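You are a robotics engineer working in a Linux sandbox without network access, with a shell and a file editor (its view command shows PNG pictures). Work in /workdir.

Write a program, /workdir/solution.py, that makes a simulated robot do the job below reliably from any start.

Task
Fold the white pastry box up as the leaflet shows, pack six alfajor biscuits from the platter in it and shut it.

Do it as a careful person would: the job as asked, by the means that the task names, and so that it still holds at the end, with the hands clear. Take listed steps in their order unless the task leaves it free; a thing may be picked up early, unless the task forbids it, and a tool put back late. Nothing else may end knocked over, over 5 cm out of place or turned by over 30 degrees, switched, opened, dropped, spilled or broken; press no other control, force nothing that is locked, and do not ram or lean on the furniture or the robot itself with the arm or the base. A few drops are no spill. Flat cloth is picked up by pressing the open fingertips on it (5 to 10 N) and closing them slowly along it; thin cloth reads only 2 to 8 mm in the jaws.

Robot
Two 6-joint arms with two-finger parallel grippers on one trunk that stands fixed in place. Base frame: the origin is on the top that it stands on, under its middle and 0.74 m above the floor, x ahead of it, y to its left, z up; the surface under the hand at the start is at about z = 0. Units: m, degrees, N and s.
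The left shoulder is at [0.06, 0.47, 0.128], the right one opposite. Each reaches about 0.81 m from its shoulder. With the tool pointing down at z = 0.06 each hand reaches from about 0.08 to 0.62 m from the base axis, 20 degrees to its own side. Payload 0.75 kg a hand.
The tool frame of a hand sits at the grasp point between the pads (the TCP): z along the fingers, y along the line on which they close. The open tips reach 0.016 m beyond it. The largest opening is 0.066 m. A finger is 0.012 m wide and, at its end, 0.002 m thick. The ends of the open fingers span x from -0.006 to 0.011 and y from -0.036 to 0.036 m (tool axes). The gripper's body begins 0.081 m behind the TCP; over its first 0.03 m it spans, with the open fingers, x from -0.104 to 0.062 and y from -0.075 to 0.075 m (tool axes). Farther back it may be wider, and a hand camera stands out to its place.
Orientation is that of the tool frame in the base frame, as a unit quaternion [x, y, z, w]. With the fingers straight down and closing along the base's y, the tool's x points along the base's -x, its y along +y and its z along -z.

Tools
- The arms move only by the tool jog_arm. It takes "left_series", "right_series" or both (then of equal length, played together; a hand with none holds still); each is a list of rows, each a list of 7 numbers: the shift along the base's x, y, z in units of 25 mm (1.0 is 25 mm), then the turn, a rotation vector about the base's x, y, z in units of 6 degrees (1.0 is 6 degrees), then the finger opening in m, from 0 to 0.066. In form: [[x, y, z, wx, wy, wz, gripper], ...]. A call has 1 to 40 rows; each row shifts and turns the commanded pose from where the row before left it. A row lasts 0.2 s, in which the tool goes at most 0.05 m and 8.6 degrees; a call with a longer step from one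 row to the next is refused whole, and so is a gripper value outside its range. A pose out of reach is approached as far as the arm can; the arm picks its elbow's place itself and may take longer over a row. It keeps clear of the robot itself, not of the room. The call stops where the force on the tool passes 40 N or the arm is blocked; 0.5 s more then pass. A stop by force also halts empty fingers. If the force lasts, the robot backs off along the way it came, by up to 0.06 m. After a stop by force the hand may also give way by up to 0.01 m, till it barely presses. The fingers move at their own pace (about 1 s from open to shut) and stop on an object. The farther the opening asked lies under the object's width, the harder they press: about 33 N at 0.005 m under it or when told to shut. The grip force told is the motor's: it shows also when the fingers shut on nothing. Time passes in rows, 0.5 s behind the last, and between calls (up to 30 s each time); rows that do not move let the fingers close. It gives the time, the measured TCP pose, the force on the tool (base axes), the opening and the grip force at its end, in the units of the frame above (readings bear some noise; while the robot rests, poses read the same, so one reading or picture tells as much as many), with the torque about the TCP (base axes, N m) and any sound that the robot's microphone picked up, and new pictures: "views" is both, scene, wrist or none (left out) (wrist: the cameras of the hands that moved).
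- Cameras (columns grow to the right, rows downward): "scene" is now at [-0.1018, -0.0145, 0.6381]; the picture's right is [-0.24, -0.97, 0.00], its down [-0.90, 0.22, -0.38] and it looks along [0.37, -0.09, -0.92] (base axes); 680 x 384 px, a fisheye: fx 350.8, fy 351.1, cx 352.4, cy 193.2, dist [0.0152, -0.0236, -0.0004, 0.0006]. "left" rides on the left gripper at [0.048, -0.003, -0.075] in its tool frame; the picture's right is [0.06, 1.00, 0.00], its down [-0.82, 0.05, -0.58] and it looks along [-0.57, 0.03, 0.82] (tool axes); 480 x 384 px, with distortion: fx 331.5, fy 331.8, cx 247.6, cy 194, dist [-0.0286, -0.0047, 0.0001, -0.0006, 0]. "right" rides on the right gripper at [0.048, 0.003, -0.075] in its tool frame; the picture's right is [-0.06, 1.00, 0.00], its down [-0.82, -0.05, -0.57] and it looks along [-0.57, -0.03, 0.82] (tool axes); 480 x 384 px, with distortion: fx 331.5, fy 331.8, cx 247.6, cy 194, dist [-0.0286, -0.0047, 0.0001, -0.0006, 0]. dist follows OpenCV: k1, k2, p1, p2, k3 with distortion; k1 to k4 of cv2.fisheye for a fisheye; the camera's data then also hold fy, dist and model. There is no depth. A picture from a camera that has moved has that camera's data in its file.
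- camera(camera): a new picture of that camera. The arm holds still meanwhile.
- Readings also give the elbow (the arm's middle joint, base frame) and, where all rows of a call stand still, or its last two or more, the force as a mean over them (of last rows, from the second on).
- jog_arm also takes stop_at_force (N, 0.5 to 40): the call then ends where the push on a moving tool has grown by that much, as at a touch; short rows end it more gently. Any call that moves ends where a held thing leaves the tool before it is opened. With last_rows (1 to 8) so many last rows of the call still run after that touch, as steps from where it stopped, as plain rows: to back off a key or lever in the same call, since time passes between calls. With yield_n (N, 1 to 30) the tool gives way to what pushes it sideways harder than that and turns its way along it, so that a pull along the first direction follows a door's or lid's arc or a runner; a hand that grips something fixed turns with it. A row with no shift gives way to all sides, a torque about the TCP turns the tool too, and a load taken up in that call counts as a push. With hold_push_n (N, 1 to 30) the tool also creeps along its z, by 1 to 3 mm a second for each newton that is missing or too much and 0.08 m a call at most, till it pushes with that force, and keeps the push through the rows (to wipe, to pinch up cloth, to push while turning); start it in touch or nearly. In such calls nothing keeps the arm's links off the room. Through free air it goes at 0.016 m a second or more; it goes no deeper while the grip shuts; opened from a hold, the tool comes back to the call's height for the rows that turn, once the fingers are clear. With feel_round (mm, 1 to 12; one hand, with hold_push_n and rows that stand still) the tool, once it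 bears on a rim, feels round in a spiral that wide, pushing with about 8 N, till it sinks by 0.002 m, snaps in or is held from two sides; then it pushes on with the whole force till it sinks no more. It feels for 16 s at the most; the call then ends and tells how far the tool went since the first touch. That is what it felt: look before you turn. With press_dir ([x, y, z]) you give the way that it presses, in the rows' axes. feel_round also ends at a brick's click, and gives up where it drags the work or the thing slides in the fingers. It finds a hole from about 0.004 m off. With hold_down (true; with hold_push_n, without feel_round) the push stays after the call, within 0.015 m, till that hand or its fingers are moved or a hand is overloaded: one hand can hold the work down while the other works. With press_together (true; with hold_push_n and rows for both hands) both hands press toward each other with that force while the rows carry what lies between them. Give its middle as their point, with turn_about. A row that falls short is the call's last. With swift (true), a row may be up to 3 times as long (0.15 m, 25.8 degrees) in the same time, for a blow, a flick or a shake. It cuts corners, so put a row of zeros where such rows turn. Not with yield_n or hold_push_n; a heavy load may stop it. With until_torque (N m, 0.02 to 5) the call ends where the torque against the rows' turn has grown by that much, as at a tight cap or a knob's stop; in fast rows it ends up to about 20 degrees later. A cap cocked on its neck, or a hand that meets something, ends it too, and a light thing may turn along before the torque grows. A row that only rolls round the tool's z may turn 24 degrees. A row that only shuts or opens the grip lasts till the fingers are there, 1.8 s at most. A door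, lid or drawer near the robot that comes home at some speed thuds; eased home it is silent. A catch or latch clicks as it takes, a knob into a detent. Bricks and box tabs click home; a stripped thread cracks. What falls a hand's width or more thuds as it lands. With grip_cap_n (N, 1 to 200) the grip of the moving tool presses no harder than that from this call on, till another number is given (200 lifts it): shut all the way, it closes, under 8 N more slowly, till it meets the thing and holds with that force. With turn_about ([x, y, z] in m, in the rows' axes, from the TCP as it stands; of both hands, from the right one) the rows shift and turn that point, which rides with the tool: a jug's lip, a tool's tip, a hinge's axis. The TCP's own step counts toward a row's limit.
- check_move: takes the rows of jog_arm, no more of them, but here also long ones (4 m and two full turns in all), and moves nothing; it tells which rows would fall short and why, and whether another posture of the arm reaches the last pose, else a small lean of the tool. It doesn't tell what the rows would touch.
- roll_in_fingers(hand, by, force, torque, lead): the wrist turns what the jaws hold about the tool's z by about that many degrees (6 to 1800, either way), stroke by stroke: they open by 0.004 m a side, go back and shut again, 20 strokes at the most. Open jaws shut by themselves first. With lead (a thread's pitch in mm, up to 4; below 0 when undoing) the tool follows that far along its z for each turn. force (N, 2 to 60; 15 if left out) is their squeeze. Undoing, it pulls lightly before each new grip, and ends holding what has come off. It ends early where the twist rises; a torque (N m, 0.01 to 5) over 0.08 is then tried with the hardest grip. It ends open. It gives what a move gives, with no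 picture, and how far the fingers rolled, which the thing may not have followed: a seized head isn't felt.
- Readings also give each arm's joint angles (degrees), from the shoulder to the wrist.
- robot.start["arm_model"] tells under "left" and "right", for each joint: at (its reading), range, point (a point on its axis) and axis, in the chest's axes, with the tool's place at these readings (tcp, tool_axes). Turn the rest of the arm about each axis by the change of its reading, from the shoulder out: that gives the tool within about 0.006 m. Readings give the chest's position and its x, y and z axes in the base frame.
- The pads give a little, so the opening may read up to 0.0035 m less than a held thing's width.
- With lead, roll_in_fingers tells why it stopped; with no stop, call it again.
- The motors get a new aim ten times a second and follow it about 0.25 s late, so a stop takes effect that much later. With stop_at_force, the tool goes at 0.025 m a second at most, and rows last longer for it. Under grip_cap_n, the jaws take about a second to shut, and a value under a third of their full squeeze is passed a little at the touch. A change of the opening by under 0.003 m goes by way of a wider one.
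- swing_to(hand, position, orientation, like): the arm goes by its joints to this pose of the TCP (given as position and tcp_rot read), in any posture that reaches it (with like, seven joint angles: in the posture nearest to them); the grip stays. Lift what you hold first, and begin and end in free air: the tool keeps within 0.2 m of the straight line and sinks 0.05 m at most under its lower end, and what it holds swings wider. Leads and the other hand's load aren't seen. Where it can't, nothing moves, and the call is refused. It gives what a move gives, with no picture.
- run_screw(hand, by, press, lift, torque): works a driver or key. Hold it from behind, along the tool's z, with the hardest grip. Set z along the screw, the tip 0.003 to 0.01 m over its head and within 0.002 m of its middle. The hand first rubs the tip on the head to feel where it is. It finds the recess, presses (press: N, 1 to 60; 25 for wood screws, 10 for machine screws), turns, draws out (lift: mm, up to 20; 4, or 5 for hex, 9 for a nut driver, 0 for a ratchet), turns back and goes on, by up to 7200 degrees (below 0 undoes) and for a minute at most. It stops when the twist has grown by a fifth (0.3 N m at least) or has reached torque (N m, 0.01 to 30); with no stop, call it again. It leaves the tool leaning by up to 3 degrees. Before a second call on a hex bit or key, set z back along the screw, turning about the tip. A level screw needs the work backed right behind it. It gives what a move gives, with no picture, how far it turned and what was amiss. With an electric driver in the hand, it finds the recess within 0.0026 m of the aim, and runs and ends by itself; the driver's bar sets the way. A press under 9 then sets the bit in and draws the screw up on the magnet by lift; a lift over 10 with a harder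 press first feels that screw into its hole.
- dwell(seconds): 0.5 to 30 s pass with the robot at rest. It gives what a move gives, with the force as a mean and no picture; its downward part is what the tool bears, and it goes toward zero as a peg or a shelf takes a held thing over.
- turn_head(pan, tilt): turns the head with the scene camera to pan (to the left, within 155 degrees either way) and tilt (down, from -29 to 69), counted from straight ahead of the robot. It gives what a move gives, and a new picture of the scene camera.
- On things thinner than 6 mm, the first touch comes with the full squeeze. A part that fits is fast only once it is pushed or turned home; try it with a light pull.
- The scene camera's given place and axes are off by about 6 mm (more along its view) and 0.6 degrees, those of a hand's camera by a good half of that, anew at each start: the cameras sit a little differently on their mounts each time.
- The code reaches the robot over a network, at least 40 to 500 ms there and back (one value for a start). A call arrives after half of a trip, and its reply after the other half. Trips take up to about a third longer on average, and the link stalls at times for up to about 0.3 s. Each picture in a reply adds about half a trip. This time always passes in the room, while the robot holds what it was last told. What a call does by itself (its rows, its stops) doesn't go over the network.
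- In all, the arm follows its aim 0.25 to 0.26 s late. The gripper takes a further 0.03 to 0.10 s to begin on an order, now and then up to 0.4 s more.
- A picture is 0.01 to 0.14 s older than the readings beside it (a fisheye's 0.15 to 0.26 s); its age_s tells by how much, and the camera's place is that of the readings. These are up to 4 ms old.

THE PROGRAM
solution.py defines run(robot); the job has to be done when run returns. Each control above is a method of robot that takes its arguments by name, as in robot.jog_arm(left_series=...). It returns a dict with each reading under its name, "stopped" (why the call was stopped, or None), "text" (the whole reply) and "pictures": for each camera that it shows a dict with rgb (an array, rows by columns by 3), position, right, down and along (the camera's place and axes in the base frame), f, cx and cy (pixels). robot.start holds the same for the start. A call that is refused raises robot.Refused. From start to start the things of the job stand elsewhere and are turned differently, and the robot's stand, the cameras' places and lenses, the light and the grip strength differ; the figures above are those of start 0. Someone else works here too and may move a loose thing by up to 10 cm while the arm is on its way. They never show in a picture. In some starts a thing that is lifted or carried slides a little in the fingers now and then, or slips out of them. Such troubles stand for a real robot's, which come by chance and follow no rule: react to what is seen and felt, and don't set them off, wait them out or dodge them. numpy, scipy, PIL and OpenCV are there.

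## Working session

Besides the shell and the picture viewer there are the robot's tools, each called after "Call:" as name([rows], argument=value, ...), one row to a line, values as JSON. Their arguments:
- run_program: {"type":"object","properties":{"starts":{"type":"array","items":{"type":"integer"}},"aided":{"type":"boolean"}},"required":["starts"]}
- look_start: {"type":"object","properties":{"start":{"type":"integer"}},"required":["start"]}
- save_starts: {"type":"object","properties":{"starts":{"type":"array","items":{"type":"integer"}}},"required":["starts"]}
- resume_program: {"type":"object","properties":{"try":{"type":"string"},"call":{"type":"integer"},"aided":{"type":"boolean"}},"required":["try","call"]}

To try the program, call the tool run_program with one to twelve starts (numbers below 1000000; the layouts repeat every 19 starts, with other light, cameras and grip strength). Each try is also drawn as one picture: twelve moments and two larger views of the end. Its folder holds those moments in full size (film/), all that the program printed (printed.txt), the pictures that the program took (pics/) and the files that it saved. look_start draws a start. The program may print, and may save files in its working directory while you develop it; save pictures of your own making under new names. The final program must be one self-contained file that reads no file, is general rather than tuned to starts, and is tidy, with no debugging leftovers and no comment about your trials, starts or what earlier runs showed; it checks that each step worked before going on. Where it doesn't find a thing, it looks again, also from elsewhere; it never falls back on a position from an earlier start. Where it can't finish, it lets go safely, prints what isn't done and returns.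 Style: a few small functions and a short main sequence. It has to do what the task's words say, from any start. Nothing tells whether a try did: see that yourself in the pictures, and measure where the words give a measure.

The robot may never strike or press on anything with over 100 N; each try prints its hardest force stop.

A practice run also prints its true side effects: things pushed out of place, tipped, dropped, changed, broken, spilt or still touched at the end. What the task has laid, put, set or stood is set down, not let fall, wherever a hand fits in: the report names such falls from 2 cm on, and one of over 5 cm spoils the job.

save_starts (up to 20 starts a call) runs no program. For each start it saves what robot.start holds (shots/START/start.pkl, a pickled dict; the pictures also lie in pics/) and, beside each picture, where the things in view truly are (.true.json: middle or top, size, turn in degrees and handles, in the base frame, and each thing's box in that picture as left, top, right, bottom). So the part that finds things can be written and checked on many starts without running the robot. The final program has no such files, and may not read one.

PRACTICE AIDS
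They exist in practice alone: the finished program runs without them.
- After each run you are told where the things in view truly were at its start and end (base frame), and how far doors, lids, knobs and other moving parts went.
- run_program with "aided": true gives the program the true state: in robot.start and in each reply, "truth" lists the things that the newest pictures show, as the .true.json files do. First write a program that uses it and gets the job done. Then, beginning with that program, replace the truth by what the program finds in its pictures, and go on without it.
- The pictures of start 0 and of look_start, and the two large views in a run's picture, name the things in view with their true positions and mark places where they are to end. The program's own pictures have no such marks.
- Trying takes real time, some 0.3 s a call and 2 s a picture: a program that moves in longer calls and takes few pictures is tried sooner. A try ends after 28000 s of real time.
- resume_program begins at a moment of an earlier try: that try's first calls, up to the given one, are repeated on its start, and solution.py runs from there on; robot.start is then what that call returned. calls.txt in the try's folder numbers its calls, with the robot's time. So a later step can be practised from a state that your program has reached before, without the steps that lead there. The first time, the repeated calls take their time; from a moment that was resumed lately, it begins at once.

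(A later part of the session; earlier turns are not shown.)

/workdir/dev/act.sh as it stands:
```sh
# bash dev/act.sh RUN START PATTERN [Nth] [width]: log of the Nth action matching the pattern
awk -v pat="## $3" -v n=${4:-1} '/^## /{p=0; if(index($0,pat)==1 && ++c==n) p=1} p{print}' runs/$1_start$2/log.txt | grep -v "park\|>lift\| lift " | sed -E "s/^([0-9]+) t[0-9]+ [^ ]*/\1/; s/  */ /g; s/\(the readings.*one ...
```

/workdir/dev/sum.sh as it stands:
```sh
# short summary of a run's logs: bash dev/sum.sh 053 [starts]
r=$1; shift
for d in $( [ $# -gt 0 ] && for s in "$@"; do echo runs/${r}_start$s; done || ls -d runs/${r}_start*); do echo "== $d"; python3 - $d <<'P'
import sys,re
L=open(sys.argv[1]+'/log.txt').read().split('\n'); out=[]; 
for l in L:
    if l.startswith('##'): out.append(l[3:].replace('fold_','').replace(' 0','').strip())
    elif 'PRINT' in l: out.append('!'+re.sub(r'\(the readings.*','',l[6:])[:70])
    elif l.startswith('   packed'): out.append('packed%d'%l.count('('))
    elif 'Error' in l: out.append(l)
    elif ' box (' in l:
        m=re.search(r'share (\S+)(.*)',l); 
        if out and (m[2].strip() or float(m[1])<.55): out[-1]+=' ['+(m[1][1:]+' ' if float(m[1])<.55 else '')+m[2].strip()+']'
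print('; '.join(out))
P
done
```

```bash
cd /workdir; cp -r src /tmp/src_061; bash dev/sum.sh 061 2>&1 | cut -c1-420; for s in 38 28 29 30 31 33 36 51 56 41 46 40; do echo "$s: $(cut -c1-150 runs/061_start$s/printed.txt | head -5 | tr '\n' ';')"; done
```

```text
== runs/061_start28
drag; drag; drag; side far [FS 81/84 FFE -28/-31 FBE -28/-31]; carry; side near [NS 84/83 NFE -33/-32 NBE -33/-32]; ear far back [FS 87/81 FBE 90/89]; ear near back [NS 81/81 NBE 90/89]; ear far front [FS 75/69 FFE 87/85]; ear near front [NS 75/75 NFE 90/86]; square_sides [.54 FS 93/85 NS 87/84]; front [FW 90/90 WT 80/76 IW 99/104]; press_front [FW 90/90 WT 80/80 IW 99/99]; carry; wing far [FWg 93/91]; wing near [NWg
== runs/061_start29
drag; drag; side far [FS 81/82 FFE -28/-28 FBE -28/-28]; carry; side near [NS 84/84 NFE -33/-32 NBE -33/-32]; ear far back [FS 84/80 FBE 90/88]; ear near back [NS 81/81 NBE 90/88]; ear far front [FS 78/73 FFE 84/85]; ear near front [NS 75/76 NFE 69/87]; ear near front 1 [NS 75/76 NFE 90/91]; square_sides [FS 84/83 NS 87/85]; front [FW 90/90 WT 80/78 IW 99/101]; press_front [FW 90/90 WT 80/81 IW 99/98]; carry; wing fa
== runs/061_start30
drag; drag; side far [FS 81/83 FFE -28/-31 FBE -28/-31]; carry; side near [NS 81/82 NFE -28/-27 NBE -28/-27]; ear far back [FS 84/81 FBE 87/88]; ear near back [NS 78/80 NBE 90/88]; ear far front [FS 75/73 FFE 84/84]; ear near front [NS 72/73 NFE 87/86]; square_sides [FS 87/84 NS 81/83]; front [.53 FW 90/90 WT 80/77 IW 99/102]; press_front [.52 FW 90/90 WT 80/81 IW 99/98]; carry; wing far [FWg 93/90]; wing near; !fold
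== runs/061_start31
drag; drag; side far [FS 81/84 FFE -28/-31 FBE -28/-31]; carry; side near [NS 84/84 NFE -33/-32 NBE -33/-32]; ear far back [FS 84/81 FBE 90/89]; ear near back [NS 81/81 NBE 90/89]; ear far front [FS 75/72 FFE 87/86]; ear near front [NS 75/77 NFE 90/87]; square_sides [FS 87/85 NS 87/85]; front [.50 FW 90/90 WT 80/79 IW 99/100]; press_front [.51 FW 90/90 WT 80/83 IW 99/96]; carry; wing far [FWg 93/92]; wing near [NWg 9
== runs/061_start33
drag; side far [FS 81/82 FFE -28/-27 FBE -28/-27]; carry; side near [NS 84/84 NFE -33/-32 NBE -33/-32]; ear far back [FS 81/80 FBE 87/88]; ear near back [NS 81/81 NBE 87/88]; ear far front [FS 78/73 FFE 87/86]; ear near front [NS 75/76 NFE 90/87]; square_sides [FS 87/83 NS 87/85]; front [FW 90/90 WT 80/77 IW 99/102]; press_front [FW 90/90 WT 80/82 IW 99/97]; carry; wing far [FWg 90/91]; wing near [NWg 90/90]; carry; 
== runs/061_start36
drag; drag; drag; drag; side far [FS 81/84 FFE -28/-32 FBE -28/-32]; carry; side near [NS 81/83 NFE -28/-30 NBE -28/-30]; ear far back [FS 84/81 FBE 90/90]; ear near back [NS 78/81 NBE 90/89]; ear far front [FS 75/72 FFE 87/86]; ear near front [NS 66/74 NFE 90/87]; square_sides [FS 90/85 NS 84/84]; front [FW 90/90 WT 80/70 IW 99/108]; press_front [FW 90/90 WT 80/70 IW 99/108]; front [FW 90/90 WT 80/75 IW 99/104]; pre
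== runs/061_start38
drag; drag; drag; side far [FS 81/83 FFE -28/-28 FBE -28/-28]; carry; side near [NS 81/83 NFE -28/-30 NBE -28/-30]; ear far back [FS 84/80 FBE 90/88]; ear near back [NS 81/81 NBE 90/88]; ear far front [FS 78/73 FFE 84/83]; ear near front [NS 72/74 NFE 90/87]; square_sides [FS 90/84 NS 84/84]; front [FW 90/90 WT 80/75 IW 99/104]; press_front [FW 90/90 WT 80/80 IW 99/99]; carry; wing far [FWg 93/90]; wing near [NWg 90/
== runs/061_start40
drag; drag; drag; side far [FS 84/84 FFE -33/-32 FBE -33/-32]; carry; side near [NS 84/85 NFE -33/-35 NBE -33/-35]; ear far back [FS 84/81 FBE 90/89]; ear near back [NS 81/82 NBE 90/88]; ear far front [FS 75/73 FFE 87/85]; ear near front [NS 75/77 NFE 87/87]; square_sides [FS 90/85 NS 87/86]; front [FW 90/90 WT 80/80 IW 99/99]; press_front [FW 90/90 WT 80/81 IW 99/98]; carry; wing far [FWg 93/91]; wing near [.51 NWg 
== runs/061_start41
drag; side far [FS 81/84 FFE -28/-32 FBE -28/-32]; carry; side near [NS 84/84 NFE -33/-32 NBE -33/-32]; ear far back [FS 87/81 FBE 90/88]; ear near back [NS 81/81 NBE 90/88]; ear far front [FS 78/72 FFE 87/85]; ear near front [NS 75/76 NFE 90/86]; square_sides [FS 90/85 NS 87/85]; front [FW 90/90 WT 80/78 IW 99/101]; press_front [FW 90/90 WT 80/81 IW 99/98]; carry; wing far [FWg 90/91]; wing near [NWg 93/90]; carry; 
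== runs/061_start46
drag; drag; drag; side far [FS 81/84 FFE -28/-30 FBE -28/-30]; carry; side near [NS 84/84 NFE -33/-33 NBE -33/-33]; ear far back [FS 84/81 FBE 90/88]; ear near back [NS 81/81 NBE 90/89]; ear far front [FS 72/72 FFE 87/86]; ear near front [NS 75/76 NFE 87/85]; square_sides [FS 90/84 NS 87/85]; front [FW 90/90 WT 80/78 IW 99/101]; press_front [FW 90/90 WT 80/81 IW 99/98]; carry; wing far [FWg 93/91]; wing near [NWg 90/
== runs/061_start51
drag; drag; drag; side far [FS 87/83 FFE -33/-28 FBE -33/-28]; carry; side near [NS 81/82 NFE -28/-27 NBE -28/-27]; ear far back [FS 87/80 FBE 87/87]; ear near back [NS 78/80 NBE 87/88]; ear far front [FS 75/72 FFE 78/85]; ear near front [NS 72/74 NFE 87/86]; square_sides [FS 87/84 NS 81/83]; front [.54 FW 90/90 WT 80/76 IW 99/103]; press_front [FW 90/90 WT 80/80 IW 99/99]; carry; wing far [FWg 96/90]; wing near [.47
== runs/061_start56
drag; drag; drag; side far [FS 90/83 FFE -33/-32 FBE -33/-32]; carry; side near [NS 81/84 NFE -28/-32 NBE -28/-32]; ear far back [.53 FS 87/81 FBE 90/88]; ear near back [NS 81/81 NBE 87/88]; ear far front [FS 78/71 FFE 87/86]; ear near front [NS 72/76 NFE 87/85]; square_sides [.54 FS 90/84 NS 84/85]; front [.48 FW 90/90 WT 80/75 IW 99/104]; press_front [.44 FW 90/90 WT 80/81 IW 99/98]; carry; wing far [FWg 99/91]; wi
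38: 
28: 
29: 
30: 
31: 
33: 
36: 
51: 
56: 
41: 
46: 
40: 
```

View /workdir/runs/061_start51/film.png

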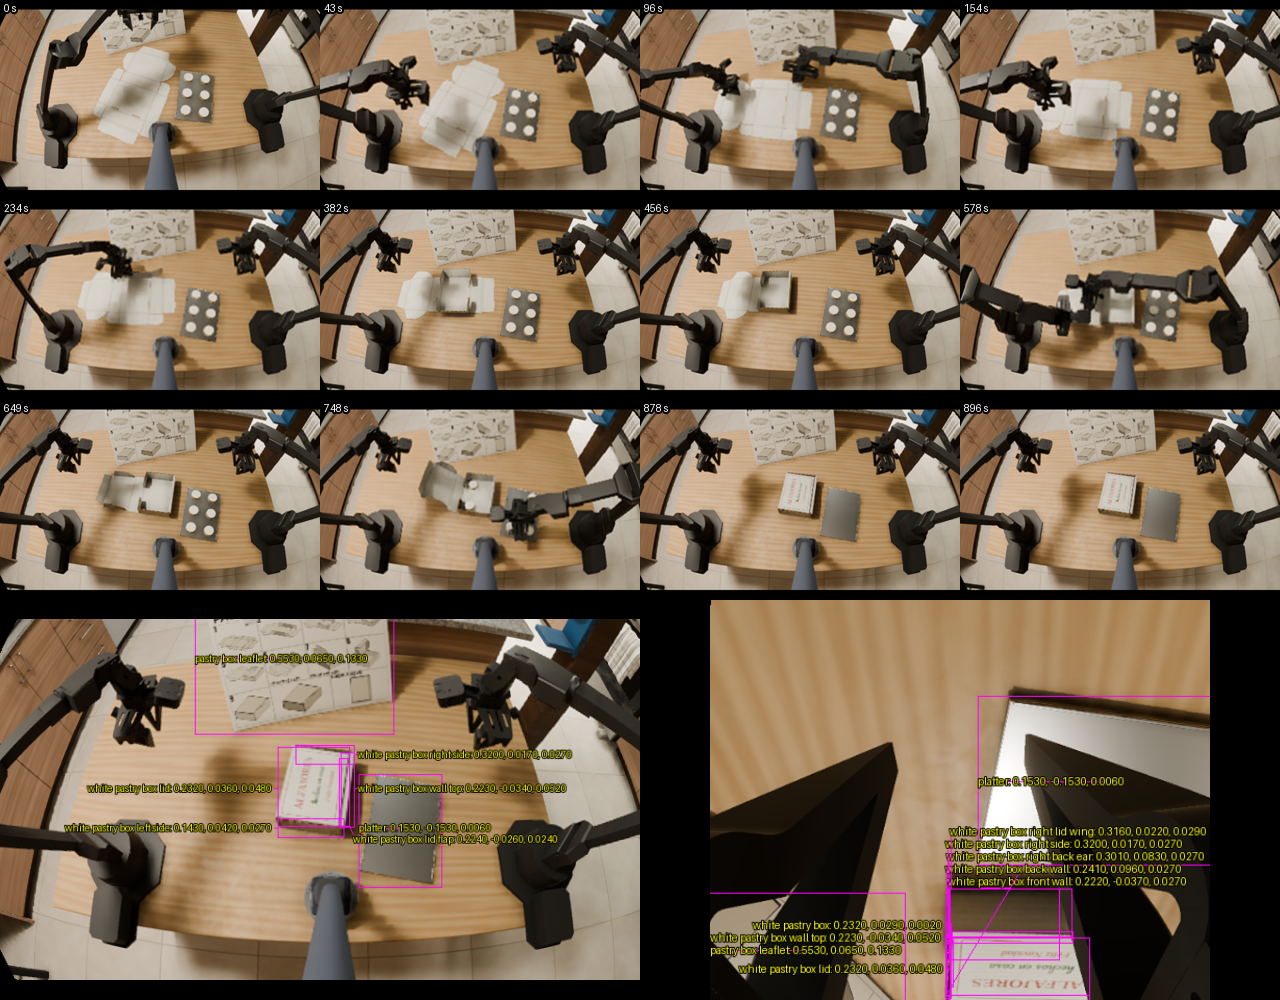

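```bash
cd /workdir; bash dev/sum.sh 061 2>&1 | sed -E 's/^.*square_sides \[[^]]*\]; front/front/; s/ ?\[[^]]*\]//g' | cut -c1-420; for s in 38 28 29 30 31 33 36 51 56 41 46 40; do echo "$s: peels $(grep -c '>peel \| peel ' runs/061_start$s/log.txt) clicks $(grep -o click runs/061_start$s/log.txt | wc -l) $(grep -i -m2 'force on\|thud\|left the' runs/061_start$s/log.txt | cut -c1-160)"; done
```

```text
== runs/061_start28
front; press_front; carry; wing far; wing near; carry; flap; raise_back; fill_beds; packed6; shut_lid; shut_lid 1; shut_lid 2; press_lid 2; !The box is folded, packed with six biscuits and shut.
== runs/061_start29
front; press_front; carry; wing far; wing near; !fold wing: stopped in row 15 (right hand): the force on the tool passe; carry; flap; raise_back; fill_beds; packed6; shut_lid; press_lid; !The box is folded, packed with six biscuits and shut.
== runs/061_start30
front; press_front; carry; wing far; wing near; !fold wing: stopped in row 2 (left hand): the force on the tool passed ; wing near -1; carry; flap; raise_back; fill_beds; packed6; shut_lid; press_lid; !The box is folded, packed with six biscuits and shut.
== runs/061_start31
front; press_front; carry; wing far; wing near; carry; flap; raise_back; fill_beds; packed6; shut_lid; press_lid; !The box is folded, packed with six biscuits and shut.
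== runs/061_start33
front; press_front; carry; wing far; wing near; carry; flap; raise_back; fill_beds; packed6; shut_lid; press_lid; !The box is folded, packed with six biscuits and shut.
== runs/061_start36
front; press_front; front; press_front; carry; wing far; wing near; carry; flap; raise_back; fill_beds; packed6; shut_lid; shut_lid 1; press_lid 1; !The box is folded, packed with six biscuits and shut.
== runs/061_start38
front; press_front; carry; wing far; wing near; carry; flap; raise_back; fill_beds; packed6; shut_lid; shut_lid 1; press_lid 1; !The box is folded, packed with six biscuits and shut.
== runs/061_start40
front; press_front; carry; wing far; wing near; carry; flap; flap 1; raise_back; fill_beds; !fill beds: the biscuit is no longer where it was; packed0; fill_beds; packed6; shut_lid; press_lid; !The box is folded, packed with six biscuits and shut.
== runs/061_start41
front; press_front; carry; wing far; wing near; carry; flap; raise_back; fill_beds; !fill beds: the biscuit is no longer where it was; packed1; fill_beds; packed6; shut_lid; press_lid; !The box is folded, packed with six biscuits and shut.
== runs/061_start46
front; press_front; carry; wing far; wing near; carry; flap; raise_back; fill_beds; packed6; shut_lid; shut_lid 1; shut_lid 2; press_lid 2; !The box is folded, packed with six biscuits and shut.
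== runs/061_start51
front; press_front; carry; wing far; wing near; carry; flap; raise_back; fill_beds; packed6; shut_lid; press_lid; !The box is folded, packed with six biscuits and shut.
== runs/061_start56
front; press_front; carry; wing far; wing near; carry; flap; raise_back; fill_beds; packed6; shut_lid; press_lid; !The box is folded, packed with six biscuits and shut.
38: peels 20 clicks 2 
28: peels 32 clicks 2 
29: peels 20 clicks 2 227 t574 fold_wing>bend K(132 -230 7) e(0.0 0.0 0.0) f(-1 -4 3) g0 stopped in row 15 (right hand): the force on the tool passed its limit at 42 N (the readings 
PRINT fold wing: stopped in row 15 (right hand): the force on the tool passed its limit at 42 N (the readings are from after the stop); the commanded pose is no
30: peels 40 clicks 2 224 t538 fold_wing>peel K(97 -215 31) e(0.0 0.0 0.0) f(0 -4 -1) g66 stopped in row 2 (left hand): the force on the tool passed its limit at 40 N (the readings a
PRINT fold wing: stopped in row 2 (left hand): the force on the tool passed its limit at 40 N (the readings are from after the stop); the commanded pose is now 
31: peels 40 clicks 2 
33: peels 40 clicks 2 
36: peels 32 clicks 2 
51: peels 28 clicks 2 
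56: peels 20 clicks 2 
41: peels 20 clicks 2 
46: peels 56 clicks 2 
40: peels 40 clicks 2 
```

```bash
cd /workdir; for s in 28 46; do echo == $s; for n in 1 2 3; do NOE=1 bash dev/act.sh 061 $s shut_lid $n 130 | sed -E 's/ [FK]\([^)]*\)//g; s/ g[0-9]+//g' | awk 'NR==1||NR>6'; done; done
```

```text
== 28
## shut_lid 0
348 f(1 -2 -8) | BW=53 L=14
349 f(-2 -4 -3) | BW=68 L=17
350 f(-5 -8 2) | NBE=89 BW=82 L=20
351 f(-4 -8 2) | NBE=90 BW=90 FBE=90 L=25
352 f(-4 -10 2) | L=40
353 f(-4 -10 2) | L=52
354 f(-3 -13 7) | L=58
355 f(-2 7 0) | F=46
356 f(1 -1 4) f(-1 -5 5) | 
357 f(0 0 4) f(-1 -4 3) | L=59 F=59
358 f(-4 10 2) f(-1 -5 4) | F=77
359 f(-4 12 2) f(-4 -12 3) | NBE=89 IW=98 BW=87 FBE=89 L=66 F=82
360 f(-1 5 5) f(-3 -14 4) | BW=86 L=73 F=84
361 f(-3 11 11) f(-7 -25 12) | BW=87 L=74
362 f(-6 18 19) f(-8 -32 17) | BW=86
363 f(3 -9 -4) | NBE=90 WT=81 BW=90 FBE=90 L=80 F=48
364 f(-3 -11 6) | L=85 F=34 B(231 -19 186)
365 f(-4 -13 10) | L=86 F=26 B(231 -16 186)
366 f(-5 -16 16) | L=87 F=16 B(232 -15 186)
367 f(0 -1 2) | L=86 F=27 B(232 -13 186)
370 box (231 -12 185) moved (1.5 7.6 0.1) err (0.0 0.7 -0.2) share 0.59 BW 54/51 L 45/50 F 51/43
## shut_lid 1
376 f(1 -1 -7) | 
377 f(-3 -5 -3) | BW=61
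378 f(-3 -8 3) | BW=72 L=52
379 f(-4 -8 5) | NBE=89 BW=85 FBE=89 L=57
380 f(1 -2 -6) | NBE=90 BW=90 FBE=90 L=59 F=46
381 f(0 -2 -5) | NBE=89 BW=88 FBE=89 L=61
382 f(-4 7 0) | BW=86 B(231 -11 186)
383 f(1 -1 4) f(1 0 -4) |
384 f(2 3 4) f(0 0 -5) | BW=85 L=66 F=53
385 f(-2 10 3) f(0 0 -6) | BW=84 L=67 F=72
386 f(-4 14 4) f(-6 -11 1) | L=68 F=85 B(231 -11 186)
387 f(-1 5 5) f(-5 -13 3) | BW=85 L=72 F=93 B(232 -12 186)
388 f(0 3 4) f(-4 -13 3) | BW=86 L=77 F=94
389 f(1 3 4) f(-5 -15 4) | L=81
390 f(4 -7 -4) | F=93
391 f(-3 -10 3) | BW=87 L=88 F=91 B(232 -11 186)
392 f(-3 -11 2) | NBE=90 BW=88 FBE=90 L=92 F=88
393 f(-3 -12 6) | NBE=92 BW=90 FBE=92 L=93 F=87
394 f(1 -1 -5) | NBE=90 BW=88 FBE=90 L=95 F=84
397 box (232 -8 186) moved (0.5 4.5 0.2) err (-0.0 2.2 -0.3) share 0.61 BW 82/88 L 63/95 F 69/84
## shut_lid 2
403 f(-4 -6 4) | 
404 f(-4 -7 3) | 
405 f(-3 -7 4) | NBE=89 FBE=89
406 f(-4 -8 4) | 
407 f(-1 -4 -7) | NBE=90 T=1 BW=89 FBE=90 L=94 F=86
408 f(0 -4 -6) | BW=88 L=95 F=84
409 f(-4 8 -1) | NBE=89 T=0 FBE=89 B(231 -7 186)
410 f(0 -1 3) f(0 0 -6) |
411 f(2 0 2) f(2 0 -4) | 
412 f(-2 6 2) f(1 0 -4) | 
413 f(-3 8 1) f(-4 -8 1) | 
414 f(1 -1 3) f(-4 -8 0) | 
415 f(0 -2 4) f(-3 -8 0) | 
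416 f(0 -2 4) f(-4 -9 -1) | 
417 f(4 -8 -4) | 
418 f(-4 -9 -0) | 
419 f(-4 -10 1) | NBE=90 FBE=90
420 f(-5 -12 7) | BW=90 L=94 F=86
421 f(0 -1 -4) | BW=88 L=95 F=84
424 box (230 -5 186) moved (-1.4 2.6 0.1) err (-0.7 0.0 -0.2) share 0.49 BW 86/88 L 93/95 F 75/84
== 46
## shut_lid 0
378 f(1 -2 -7) | L=3 BW=60
379 f(-2 -5 -2) | L=4 BW=75
380 f(-6 -8 1) | L=6 NBE=90 BW=90 FBE=90
381 f(-5 -10 2) | L=25 T=1
382 f(-6 -11 3) | L=41
383 f(-5 -10 2) | L=54 T=0
384 f(-7 -21 10) | L=58 F=46 NBE=92 BW=91 FW=89 FBE=92
385 f(-4 9 -1) | L=60 F=43 B(231 -20 186)
386 f(1 -1 3) f(-4 -7 3) | 
387 f(1 2 2) f(-3 -6 2) | L=61 F=57 NBE=90 BW=90 FW=90 FBE=90
388 f(-3 10 3) f(-3 -6 2) | L=65 F=70 NBE=89 BW=87 FBE=89
389 f(-4 11 4) f(-5 -13 4) | L=70 F=80 BW=85
390 f(0 4 5) f(-4 -12 3) | L=74 F=79
391 f(-3 13 13) f(-7 -25 11) | L=76 BW=86 FW=89
392 f(-5 18 20) f(-8 -31 15) | F=78
393 f(5 -9 -5) | L=81 F=48 NBE=90 BW=90 FW=90 FBE=90
394 f(-4 -10 5) | L=85 F=34 B(232 -21 185)
395 f(-5 -14 10) | L=86 F=24 B(233 -19 185)
396 f(-5 -16 14) | L=87 F=16 B(233 -17 185)
397 f(0 -2 2) | L=86 F=24 B(233 -16 185)
400 box (235 -14 185) moved (3.7 5.1 -0.4) err (1.9 1.9 -0.1) share 0.46 BW 50/51 L 51/50 F 48/42
## shut_lid 1
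406 f(-2 -1 -7) | 
407 f(-1 -3 -6) | BW=62
408 f(-4 -8 3) | L=57 BW=74
409 f(-4 -7 4) | L=60 NBE=89 BW=85 IW=97 FBE=89
410 f(1 -4 -4) | L=57 F=47 NBE=90 BW=90 FBE=90
411 f(-2 -4 -5) | L=61 F=46 NBE=89 BW=87 FBE=89
412 f(-4 8 -0) | NWg=89 L=60 BW=86 B(233 -14 185)
413 f(1 0 4) f(-2 -2 -5) | L=62
414 f(2 -1 4) f(-1 -2 -3) | L=67 F=53 BW=85
415 f(-4 11 3) f(-1 -2 -4) | L=70 F=67 BW=84
416 f(-3 12 4) f(-4 -10 2) | F=80 BW=85 B(233 -15 184)
417 f(-1 5 7) f(-5 -14 2) | L=74 F=86 B(234 -17 184)
418 f(-4 14 15) f(-8 -25 8) | L=75
419 f(-5 17 20) f(-8 -30 14) | BW=86 FW=89 WT=89 IW=90
420 f(5 -7 -4) | L=78 F=46 NBE=90 BW=89 WT=90 IW=89 FBE=90
421 f(-4 -11 2) | L=84 F=43 BW=90
422 f(-5 -12 6) | L=86 F=31 B(234 -16 184)
423 f(-5 -15 10) | L=87 F=20 B(234 -14 184)
424 f(0 -4 -1) | L=86 F=25
427 box (236 -9 185) moved (1.2 4.5 0.2) err (1.4 3.1 0.5) share 0.54 BW 50/52 L 51/51 F 57/44
## shut_lid 2
433 f(0 -1 -7) | 
434 f(-1 -3 -5) | L=53 BW=61
435 f(-4 -8 4) | L=57 NBE=89 BW=74
436 f(-4 -8 4) | L=62 BW=85 FBE=89
437 f(0 -3 -5) | L=58 F=47 NBE=90 BW=90 FBE=90
438 f(-2 -5 -5) | L=59 F=46 BW=88 FW=90
439 f(-5 8 -1) | L=60 NBE=89 BW=87 FBE=89 B(234 -10 185)
440 f(1 -1 4) f(0 -2 -5) | L=61 BW=86
441 f(2 -1 5) f(0 -3 -4) | L=67 F=51 BW=85 FW=89
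442 f(-3 11 3) f(0 -2 -4) | L=70 F=65 BW=84
443 f(-2 12 3) f(-3 -10 0) | F=79 BW=85 B(234 -11 185)
444 f(-1 6 7) f(-7 -15 2) | L=74 F=91 B(235 -13 185)
445 f(-1 6 7) f(-5 -15 2) | L=79 F=94 BW=86
446 f(0 3 4) f(-6 -15 1) | L=83 F=93
447 f(4 -8 -6) | B(235 -13 184)
448 f(-4 -10 1) | L=88 F=91 BW=87 B(235 -11 184)
449 f(-4 -10 2) | L=92 F=87
450 f(-4 -12 5) | L=94 F=86 NBE=91 BW=89 IW=90 FBE=91
451 f(0 -2 -5) | L=95 F=84 NBE=90 BW=88 FBE=90 B(235 -9 184)
454 box (235 -7 184) moved (-1.0 2.2 -0.5) err (0.3 1.6 -0.0) share 0.53 BW 86/88 L 93/95 F 75/84
```

```bash
cd /workdir; for r in 053 056 060 061; do for d in runs/${r}_start*; do awk '/^## /{p=(index($0,"## shut_lid")==1||index($0,"## press_lid")==1)} p&&/ box \(/{print}' $d/log.txt; done; done | sed -E 's/.*share [0-9.]+ //; s/ F .*//' | sed -E 's/BW ([0-9]+)\/([0-9-]+) L ([0-9-]+)\/([0-9-]+).*/\2,\4/' | sort | uniq -c | sort -k2 | awk '{printf "%s x%s; ",$2,$1}'; echo; for r in 060 061; do for d in runs/${r}_start*; do s=${d#*start}; echo -n "$s: "; NOE=1 bash dev/act.sh $r $s shut_lid 1 200 | grep -E "f\(.*f\(" | sed -E 's/.*\|//' | awk '{for(i=1;i<=NF;i++){split($i,a,"="); v[a[1]]=a[2]} printf "%s/%s/%s ",v["BW"],v["L"],v["F"]}'; echo " n=$(grep -c '## shut_lid' $d/log.txt)"; done; done
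```

```text
36,-0 x1; 36,-1 x2; 36,-18 x1; 37,-1 x1; 37,-22 x1; 37,1 x1; 39,0 x1; 41,-32 x1; 51,49 x1; 51,50 x2; 52,50 x3; 52,51 x2; 52,52 x6; 59,-32 x1; 67,49 x1; 67,50 x1; 69,50 x1; 70,50 x1; 72,50 x1; 85,53 x1; 86,50 x2; 86,76 x1; 87,50 x1; 87,84 x1; 88,49 x1; 88,50 x2; 88,92 x1; 88,94 x3; 88,95 x24; 89,93 x1; 89,94 x8; 89,95 x1; 90,92 x2; 90,93 x14; 90,94 x2; 91,-28 x2; 
20: //54 /54/72 90/55/86 88/60/97 89/62/105 90/67/109 90/71/112  n=1
21: //54 /55/69 /55/85 89/58/98 90/62/102 90/67/105 90/72/105  n=1
22: // //63 //81 87/65/89 88/68/100 90/71/106 90/75/108  n=1
23: // /57/66 90/57/84 88/62/96 89/66/103 90/70/109 90/74/110  n=1
24: // /59/57 /59/76 89/62/91 89/68/97 88/74/99 90/77/102  n=1
25: //53 /55/71 /56/86 88/59/98 90/62/106 90/68/108 90/72/108  n=1
26: // /59/63 /59/78 88/65/89 87/70/97 88/74/102 89/77/102  n=1
27: /54/56 /56/70 /55/87 87/61/95 87/65/98 89/68/102 90/72/105  n=1
32:  n=0
34: //51 /56/67 /56/84 87/62/89 89/64/100 90/68/104 90/72/104  n=1
35: // /58/66 /58/82 88/63/93 90/65/105 90/70/109 90/74/107  n=1
37: //52 /55/69 /55/87 89/59/102 90/63/108 90/68/113 90/73/112  n=1
28: // /59/59 /59/77 87/66/82 86/73/84 87/74/84 86/74/84  n=3
29: // //63 //81 87/64/91 88/68/98 90/71/105 90/75/108  n=1
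30: // //59 /60/78 87/65/89 89/69/102 90/73/105 90/78/104  n=1
31: /54/56 90/56/72 90/56/88 85/64/96 86/67/104 86/72/107 88/75/107  n=1
33: //50 /57/66 /56/83 89/60/94 90/62/103 90/68/107 90/72/109  n=1
36: // 90/60/56 90/60/73 87/67/82 85/74/84 86/75/84 86/75/84  n=2
38: // //53 90/61/71 87/68/80 85/75/80 86/76/80 86/76/80  n=2
40: //55 /54/73 /54/87 87/60/93 88/64/100 89/69/106 90/71/107  n=1
41: /54/55 /55/72 /56/87 86/62/98 87/65/104 88/70/108 89/73/108  n=1
46: // 90/61/57 87/65/70 85/70/80 85/74/79 86/76/79 86/76/78  n=3
51: // /57/68 /56/86 /58/103 /62/107 /68/109 /73/110  n=1
56: /55/53 /56/70 /55/86 87/62/94 88/65/100 89/70/102 90/73/103  n=1
```

```bash
cd /workdir; for r in 060 061; do for d in runs/${r}_start*; do s=${d#*start}; echo -n "$s: "; awk '/^## /{p=(index($0,"## shut_lid")==1&&++c==1)} p&&/swing_lid /{print}' $d/log.txt | tail -4 | sed -E 's/.*K\([^)]*\) e\([^ ]* ([^ ]*) ([^)]*)\) f\([^ ]* ([^ ]*) [^)]*\).*\|(.*)/\1 \2 f\3 \4/' | sed -E 's/ (NBE|FBE|T|F|FW|IW|WT|NWg|FWg)=[0-9-]*//g; s/ B\(.*//' | tr -s ' ' | tr '\n' ';'; awk '/^## shut_lid/{exit} / box \(/{l=$0} END{print l}' $d/log.txt | sed -E 's/.*(err \([^)]*\)).*/\1/'; done; done
```

```text
20: 0.1 1.7 f-9 L=23;0.7 0.1 f-9 L=38;0.5 0.9 f-7 L=48;-0.5 1.8 f-14 L=53 BW=91;err (-4.1 1.5 -1.0)
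21: -0.5 0.4 f-10 L=24;-1.4 -0.4 f-10 L=37;-1.6 -0.3 f-9 L=49;-2.7 1.0 f-11 L=54;err (3.9 5.6 -0.7)
22: -0.9 -3.5 f-9 L=25;-1.5 -4.2 f-10 L=40;-1.8 -4.2 f-10 L=52;-1.3 -1.9 f-13 L=58;err (-2.6 -0.7 -1.4)
23: -0.8 -1.4 f-9 BW=91 L=24;-0.9 -2.8 f-9 L=39;-1.6 -2.3 f-8 L=51;-1.9 -0.3 f-14 L=56;err (-7.9 1.9 -0.4)
24: 0.2 -2.3 f-8 L=25;-0.5 -3.7 f-8 L=39;-0.2 -3.6 f-8 L=52;-0.8 -3.5 f-12 L=58;err (3.3 -0.2 -0.6)
25: 0.0 1.4 f-8 L=22;-0.4 0.1 f-9 L=36;-0.0 0.8 f-8 L=48;-1.1 1.1 f-11 L=54;err (-1.7 1.4 -1.4)
26: -1.3 -2.8 f-10 L=24;-1.3 -4.6 f-8 L=40;-1.6 -4.4 f-8 L=52;-2.4 -2.3 f-12 L=58;err (-4.6 2.4 -1.3)
27: -0.4 1.9 f-9 L=22 BW=90;-1.4 2.0 f-10 L=35;-0.8 2.4 f-8 L=47;-0.1 3.5 f-11 L=53;err (2.1 2.7 -0.4)
32: err (-3.1 -0.3 -0.9)
34: 0.4 1.3 f-10 L=22 BW=90;-0.0 0.5 f-9 L=36;0.4 0.8 f-8 L=49;-0.5 1.3 f-13 L=55;err (-3.3 3.1 0.3)
35: 0.2 -2.0 f-9 L=24;-0.7 -2.0 f-10 L=38;-0.8 -1.6 f-10 L=50;-0.7 -1.6 f-11 L=57;err (5.5 0.1 -1.4)
37: -0.5 -0.4 f-9 L=24;-0.9 -0.1 f-9 L=38;-1.1 -0.2 f-9 L=50;-2.5 0.7 f-13 L=55;err (-2.6 7.0 0.2)
28: -0.6 -3.2 f-8 BW=90 L=25;-1.2 -4.0 f-10 L=40;-1.3 -3.5 f-10 L=52;-0.6 -0.9 f-13 L=58;err (-0.2 1.2 -1.6)
29: -0.3 -4.0 f-9 L=25;-0.8 -4.8 f-9 L=40;-0.6 -5.2 f-10 L=53;-1.1 -3.9 f-13 L=59;err (3.3 1.3 -1.2)
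30: -0.9 -4.4 f-9 L=25 BW=90;-1.8 -4.6 f-10 L=39;-2.3 -4.1 f-10 L=51;-1.9 -2.9 f-13 L=58;err (-2.5 -0.0 -1.1)
31: -0.1 1.1 f-8 L=22 BW=90;-0.2 0.8 f-10 L=37;0.4 0.9 f-8 L=49;-0.6 2.9 f-11 L=54;err (-1.2 1.5 -1.1)
33: 0.5 1.0 f-9 L=23;-0.7 1.4 f-9 L=36;-0.5 2.6 f-8 L=46;-0.7 1.8 f-8 L=55;err (-0.9 4.1 -0.1)
36: -0.7 -2.6 f-7 BW=90 L=25;-1.4 -2.8 f-9 L=39;-1.0 -3.2 f-9 L=53;-1.1 -1.9 f-15 BW=91 L=59;err (-1.9 0.8 -0.3)
38: 0.5 -4.4 f-8 BW=90 L=27;-0.6 -5.1 f-10 L=42;-1.0 -5.0 f-10 L=54;-1.7 -1.2 f-19 BW=91 L=58;err (-6.9 1.7 -1.5)
40: -1.4 2.3 f-11 L=21 b(175 -53 14) b(280 -40 14);-1.7 1.4 f-10 L=35;-0.9 1.7 f-10 L=48;-1.2 2.7 f-11 L=53;err (4.6 4.1 -0.9)
41: -0.5 -0.1 f-10 L=23;-0.8 -1.1 f-10 L=37;-1.0 -0.4 f-9 L=48;-0.3 1.2 f-10 L=54;err (-3.1 -1.3 -1.5)
46: -0.4 -6.1 f-10 L=25;-1.0 -6.4 f-11 L=41;-1.5 -6.9 f-10 L=54;-2.6 -3.6 f-21 L=58 BW=91;err (1.2 2.8 -1.4)
51: 0.9 -1.2 f-9 L=24;0.5 -1.9 f-9 L=38;-0.3 -1.2 f-10 L=49;-0.5 -0.4 f-12 L=56;err (-2.5 -0.2 -1.3)
56: -0.6 -0.2 f-8 L=22;-0.1 -1.4 f-9 L=38;-0.8 0.6 f-8 L=48;-0.4 1.6 f-12 L=54;err (0.0 4.4 -0.1)
```

```bash
cd /workdir; for r in 061; do for d in runs/${r}_start*; do s=${d#*start}; echo -n "$s: "; awk '/^## /{p=(index($0,"## shut_lid")==1&&++c==1)} p&&/shut_lid F/{print}' $d/log.txt | sed -n 2,7p | sed -E 's/^[^F]*F\([^)]*\) e\([^ ]* ([^ ]*) ([^)]*)\) f[^)]*\) g[0-9]*( K\([^)]*\) e\([^ ]* ([^ ]*) ([^)]*)\))?.*/\1,\2 K\4,\5/' | tr '\n' ';'; echo; done; done; bash dev/act.sh 061 46 shut_lid 1 170 | head -8;  bash dev/act.sh 061 46 shut_lid 2 170 | head -12
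```

```text
28: 1.6,-0.2 K,;0.3,0.8 K0.7,-1.1;1.3,-0.5 K0.8,-1.4;2.1,-3.0 K0.6,-1.7;1.7,-1.6 K-2.2,-3.3;1.6,-2.3 K-2.8,-2.9;
29: 0.3,0.5 K,;-0.6,-0.3 K1.4,-3.1;0.3,-0.8 K1.5,-3.3;0.9,-2.2 K1.6,-3.3;1.9,-3.8 K-1.1,-4.5;1.8,-0.8 K-1.8,-3.2;
30: 0.9,-0.0 K,;-0.1,-1.6 K-0.3,-3.6;0.8,-1.7 K-0.0,-3.8;1.2,-3.9 K0.3,-3.8;1.9,-4.6 K-2.3,-4.5;0.6,-5.1 K-2.3,-4.0;
31: 1.2,-3.0 K,;-0.2,0.1 K1.0,2.2;1.3,-2.3 K1.1,2.0;1.3,-2.8 K1.1,1.8;1.0,-2.8 K-2.9,-0.9;-0.1,0.0 K-3.1,1.0;
33: 1.0,-1.0 K,;-0.3,-0.0 K0.2,1.3;2.3,-3.5 K0.2,1.0;1.5,-2.8 K0.3,0.9;2.0,-3.5 K-1.3,0.3;1.0,-2.0 K-0.9,1.1;
36: 0.9,-0.7 K,;0.0,1.7 K0.8,-2.6;1.6,-0.3 K1.0,-3.3;3.1,-0.8 K1.1,-3.5;3.1,-1.8 K-1.4,-4.2;3.0,-1.6 K-2.5,-3.8;
38: 1.6,-0.5 K,;0.4,-0.2 K0.8,-3.1;1.9,-1.0 K0.9,-3.2;2.6,-2.1 K0.9,-4.0;2.8,-3.0 K-1.2,-5.3;2.0,-1.9 K-2.5,-4.3;
40: 0.6,-0.2 K,;-0.7,2.9 K0.7,2.7;-0.7,0.6 K0.9,2.7;-0.3,-0.7 K1.0,2.6;1.3,-1.4 K-2.0,0.4;0.9,0.2 K-1.6,1.5;
41: 1.1,-1.9 K,;-0.7,1.5 K1.1,0.9;0.2,-1.1 K1.1,0.6;0.9,-2.3 K1.2,0.4;0.3,-2.4 K-2.2,-1.6;-0.5,0.3 K-2.9,-0.4;
46: 1.4,-0.8 K,;-0.8,0.9 K-0.0,-5.5;0.8,-1.4 K0.1,-5.9;1.7,-1.8 K0.3,-5.8;0.5,-2.5 K-2.1,-6.6;1.3,0.4 K-2.6,-5.4;
51: 0.3,-0.3 K,;0.0,-0.4 K1.1,-0.8;0.9,-2.0 K1.1,-1.3;0.1,-2.3 K1.2,-1.3;0.4,-1.6 K0.3,-1.2;-0.1,0.5 K-0.6,-0.5;
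56: -0.2,1.4 K,;0.1,-0.0 K0.9,0.8;1.2,-1.5 K1.1,0.5;0.5,-1.1 K1.1,0.4;1.7,-2.9 K-1.9,-0.8;1.6,-1.3 K-1.7,-0.3;
## shut_lid 0
373 F(226 41 65) e(0.0 -1.4 1.3) f(2 -1 4) g44 | 
374 F(226 41 57) e(0.0 0.8 0.9) f(3 -1 21) g44 | 
375 K(254 -268 135) e(-0.5 -1.2 -4.8) f(4 0 4) g0 | 
376 K(255 -284 80) e(-1.6 0.1 -5.0) f(1 1 4) g0 | 
377 K(246 -183 57) e(-1.9 -1.6 -5.4) f(-7 -5 3) g66 | L=2 F=47 BW=47
378 K(244 -157 71) e(-2.3 -0.9 -5.2) f(1 -2 -7) g66 | L=3 BW=60
379 K(241 -128 82) e(-2.2 -0.9 -6.1) f(-2 -5 -2) g66 | L=4 BW=75
## shut_lid 1
401 F(230 46 65) e(-0.2 0.1 -0.1) f(1 -1 4) g44 | NBE=88 FBE=88
402 F(230 46 57) e(0.1 -0.3 1.3) f(0 2 23) g44 | WT=82
403 K(255 -263 135) e(0.3 -0.7 -0.4) f(6 2 3) g0 | 
404 K(257 -279 80) e(0.3 0.5 0.6) f(1 2 4) g0 | 
405 K(244 -127 43) e(-1.3 -0.5 -0.5) f(-5 -6 4) g30 | 
406 K(244 -120 47) e(-1.1 1.1 -1.4) f(-2 -1 -7) g30 | 
407 K(243 -107 53) e(-1.1 0.3 -1.0) f(-1 -3 -6) g30 | BW=62
408 K(241 -91 54) e(-1.3 -0.4 -0.8) f(-4 -8 3) g30 | L=57 BW=74
409 K(240 -77 53) e(-1.4 -0.6 -1.5) f(-4 -7 4) g30 | L=60 NBE=89 BW=85 IW=97 FBE=89
410 K(239 -63 61) e(-0.0 -0.7 -1.2) f(1 -4 -4) g54 | L=57 F=47 NBE=90 BW=90 FBE=90
411 K(239 -58 64) e(-0.9 -1.0 -1.5) f(-2 -4 -5) g66 | L=61 F=46 NBE=89 BW=87 FBE=89
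```

```bash
cd /workdir; sed -n '90,200p' dev/wrap.py | cut -c1-220; cat dev/mk2.sh; grep -n "## shut_lid" -B3 runs/061_start46/log.txt | head -5 | cut -c1-120;  grep -n "## shut_lid" -B3 runs/061_start38/log.txt | head -5 | cut -c1-120
```

```text
Rig.view=_view
_find0=Rig.find_box
def _find(G,*a,**k):
    old=G.box.pose.copy(); v=_find0(G,*a,**k); st=_truth(G,_W.log[-1][2])[0]; d=G.box.pose-st.get('pose',G.box.pose); d[2]=wrap(d[2])
    say(f'{len(_W.log)-1}    box',_v(G.box.pose),'moved',_v(G.box.pose-old,1),'err',_v(d,1),'share %.2f'%edge_share(G.box,G.scene),*[f'{_ab(n)} {G.box.angle[n]:.0f}/{st.get(n,0):.0f}' for w in a for n in w[0]]); return v
_att0=Rig.attempt
def _att(G,action,*a,**k):
    say('##',action.__name__,*[x for x in a if isinstance(x,str)],G.effort); return _att0(G,action,*a,**k)
Rig.attempt=_att
_packed0=packed
def packed(G):
    v=_packed0(G); say('   packed',*[_v(p) for p in v]); return v
Rig.find_box=_find
class _Log:
    def __init__(s,robot):
        s._r=robot; s.start=robot.start; s.Refused=robot.Refused; s.log=[('start',{},robot.start)]
    def __getattr__(s,name):
        f=getattr(s._r,name)
        def g(**k):
            r=f(**k); s.log.append((name,k,r)); return r
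        return g
def print(*a): say('PRINT',*a)
_run=run
def run(robot):
    w=globals()['_W']=_Log(robot)
    try: _run(w)
    except Exception: say(traceback.format_exc()[-400:])
    finally:
        def slim(r):
            r=dict(r); r.pop('text',None)
            if 'pictures' in r: r['pictures']={c:{**p,'rgb':cv2.imencode('.png',np.ascontiguousarray(p['rgb']))[1]} for c,p in r['pictures'].items()}
            return r
        if not FAKE: pickle.dump([(n,k,slim(r)) for n,k,r in w.log],open('log.pkl','wb')); pickle.dump(_NOTES,open('notes.pkl','wb'))
        open('log.txt','w').write('\n'.join(_TXT)+'\n')
cd /workdir; cat src/*.py "$@" dev/wrap.py > solution.py; python3 -m py_compile solution.py
359-370 t890 d>look_down>look_at>over F(194 1 134) e(1.0 0.0 -1.8) f(-6 12 -2) g66   | 
360-   packed (53 23) (-51 23) (1 -20) (54 -24) (-51 -25) (1 25)
361-372 t891 pack F(194 1 134) e(-0.7 -1.3 -0.1) f(-4 7 -1) g66   | 
362:## shut_lid 0
--
315-326 t783 d>look_down>look_at>over F(194 -3 134) e(1.4 0.2 -3.3) f(-6 11 -3) g66   | 
316-   packed (-4 -21) (51 24) (-53 26) (51 -21) (-55 -23) (-2 26)
317-328 t784 pack F(194 -3 134) e(-2.5 -1.4 -0.7) f(-7 11 -3) g66   | 
318:## shut_lid 0
--
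```

```bash
cd /workdir; ls dev; grep -l "notes" dev/*.py dev/*.sh; cat dev/res*.py 2>/dev/null | head -50
```

```text
B.pkl
C6.pkl
D53.pkl
D54.pkl
D55.pkl
D56.pkl
D60.pkl
X6.pkl
act.sh
bis_ds.py
box.py
chk.py
core.py
core_old.py
ds.py
dyn.py
dyn2.py
dyn3.py
e1.py
e10.py
e11.py
e12.py
e13.py
e2.py
e3.py
e4.py
e5.py
e6.py
e7.py
e8.py
e9.py
ed.py
fake.py
fake2.py
fake3.py
fakehook.py
fing.py
fit0.py
fit1.py
g1.py
g2.py
g3.py
g4.py
g5.py
g6.py
g7.py
geo.py
kin.py
last.sh
lg.sh
lib.py
lib0.py
logwrap.py
mk.sh
mk2.sh
ops.py
ops2.py
ops2_v1.py
ops_v1.py
p1.py
p2.py
q1.py
q2.py
q3.py
q4.py
q5.py
q6.py
room.py
sheet.py
show.sh
st.py
state.py
stateA.py
stiff.py
sum.sh
t1.py
t2.py
t3.py
t4.py
t5.py
t6.py
wrap.py
x1.py
x2.py
x3.py
y1.py
y2.py
dev/lib.py
dev/st.py
dev/wrap.py
```

```bash
cd /workdir; cat dev/st.py | cut -c1-250; cat dev/state.py | cut -c1-300; cat dev/fake3.py | head -20 | cut -c1-200
```

```text
"python3 dev/st.py RUN START CALL -> dev/state.py (rig state for resume_program)"
import sys; sys.path.insert(0,'/workdir/dev')
from lib import *
run,s,call=map(int,sys.argv[1:4]); L=geo.load(run,s); N=[n for n in notes(run,s) if n[1]=='view']
n=[n for n in N if n[0]>call][0][3]; after=[x for x in N if x[0]>call][1:2]
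pose=lambda r,a:(np.array(r[a+'_position'])*1000,Rotation.from_quat(r[a+'_tcp_rot']).as_matrix())
cmd={a:pose(L[0][2],a) for a in('left','right')}
for nm,k,r in L[:call+1]:
    if nm!='jog_arm': continue
    for a in cmd:
        p,R=cmd[a]
        for w in k[a+'_series']: p=p+25*np.array(w[:3]); R=turn(np.radians(w[3:6])*6)@R
        cmd[a]=pose(r,a) if r['stopped'] or any('reach' in key for key in r) else (p,R)
T={}
for x in N:
    if x[0]<=call+1: T=x[3]['truth']
S=dict(flip=n['flip'],pose=n['pose'].tolist(),angle={k:float(v) for k,v in (after[0][3] if after else n)['angle'].items()},head=n['head'].tolist(),zero=[z.tolist() for z in n['zero']],mount=[z.tolist() for z in n['mount']],cmd={a:(p.tolist(),R.tolist
S['angle']={k:float(T.get(k,v)) if abs(v)>0 else 0. for k,v in n['angle'].items()}
open('/workdir/dev/state.py','w').write('''

STATE=%r
def restored(robot):
    S=STATE; rig=Rig(robot,robot.start,S['flip']); rig.box.pose[:]=S['pose']; rig.box.angle.update(S['angle']); rig.head[:]=S['head']
    for a,z,m in zip(rig.arms,S['zero'],S['mount']):
        a.zero[:]=z; a.mount[:]=m; a.anchor(); p,R=map(np.array,S['cmd'][a.name]); a.sent=rig.mirror@p,rig.mirror@R@rig.mirror
        sag,fr=sag_and_friction(*chain(a.side,a.joints)); a.trail=np.clip(a.reading-sag-joints_for(a.side,*a.sent),-fr,fr)
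    _truth.__defaults__[0].update(S['truth']); rig.find_box(); return rig
'''%S)
print(L[call][0],{k:round(v) for k,v in S['angle'].items() if v},[ (cmd[a][0]-pose(L[call][2],a)[0]).round(1) for a in cmd])


STATE={'flip': np.float64(1.0), 'pose': [226.5669148171566, -16.228541396497736, 185.15221398544173], 'angle': {'floor': 0.0, 'front wall': 89.4, 'wall top': 89.4, 'inner wall': 89.8, 'back wall': 88.2, 'lid': 48.8, 'flap': 47.4, 'far side': 88.8, 'far front ear': 83.8, 'far back ear': 90.2, 'far wi
def restored(robot):
    S=STATE; rig=Rig(robot,robot.start,S['flip']); rig.box.pose[:]=S['pose']; rig.box.angle.update(S['angle']); rig.head[:]=S['head']
    for a,z,m in zip(rig.arms,S['zero'],S['mount']):
        a.zero[:]=z; a.mount[:]=m; a.anchor(); p,R=map(np.array,S['cmd'][a.name]); a.sent=rig.mirror@p,rig.mirror@R@rig.mirror
        sag,fr=sag_and_friction(*chain(a.side,a.joints)); a.trail=np.clip(a.reading-sag-joints_for(a.side,*a.sent),-fr,fr)
    _truth.__defaults__[0].update(S['truth']); rig.find_box(); return rig
"dry run of a resume experiment: python3 dev/fake3.py RUN START CALL"
import sys; a=sys.argv[1:]; sys.argv[1:]=[]; sys.path.insert(0,'/workdir/dev'); import geo
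exec(open('/workdir/dev/fake2.py').read()); calls[0]=9
L=geo.load(int(a[0]),int(a[1])); r=dict(L[int(a[2])][2]); r['pictures']={**L[0][2]['pictures']}; r.pop('truth',None)
f=Fake(r); f.cmd={n:tuple(map(np.array,S.STATE['cmd'][n])) for n in f.cmd}; S.run(f); L=S._TXT
for i,l in enumerate(L):
    if '!!' in l or 'Error' in l or 'PRINT' in l: print(l,'  <<',L[i+1].split('e(')[0][:60] if i+1<len(L) else '')
```

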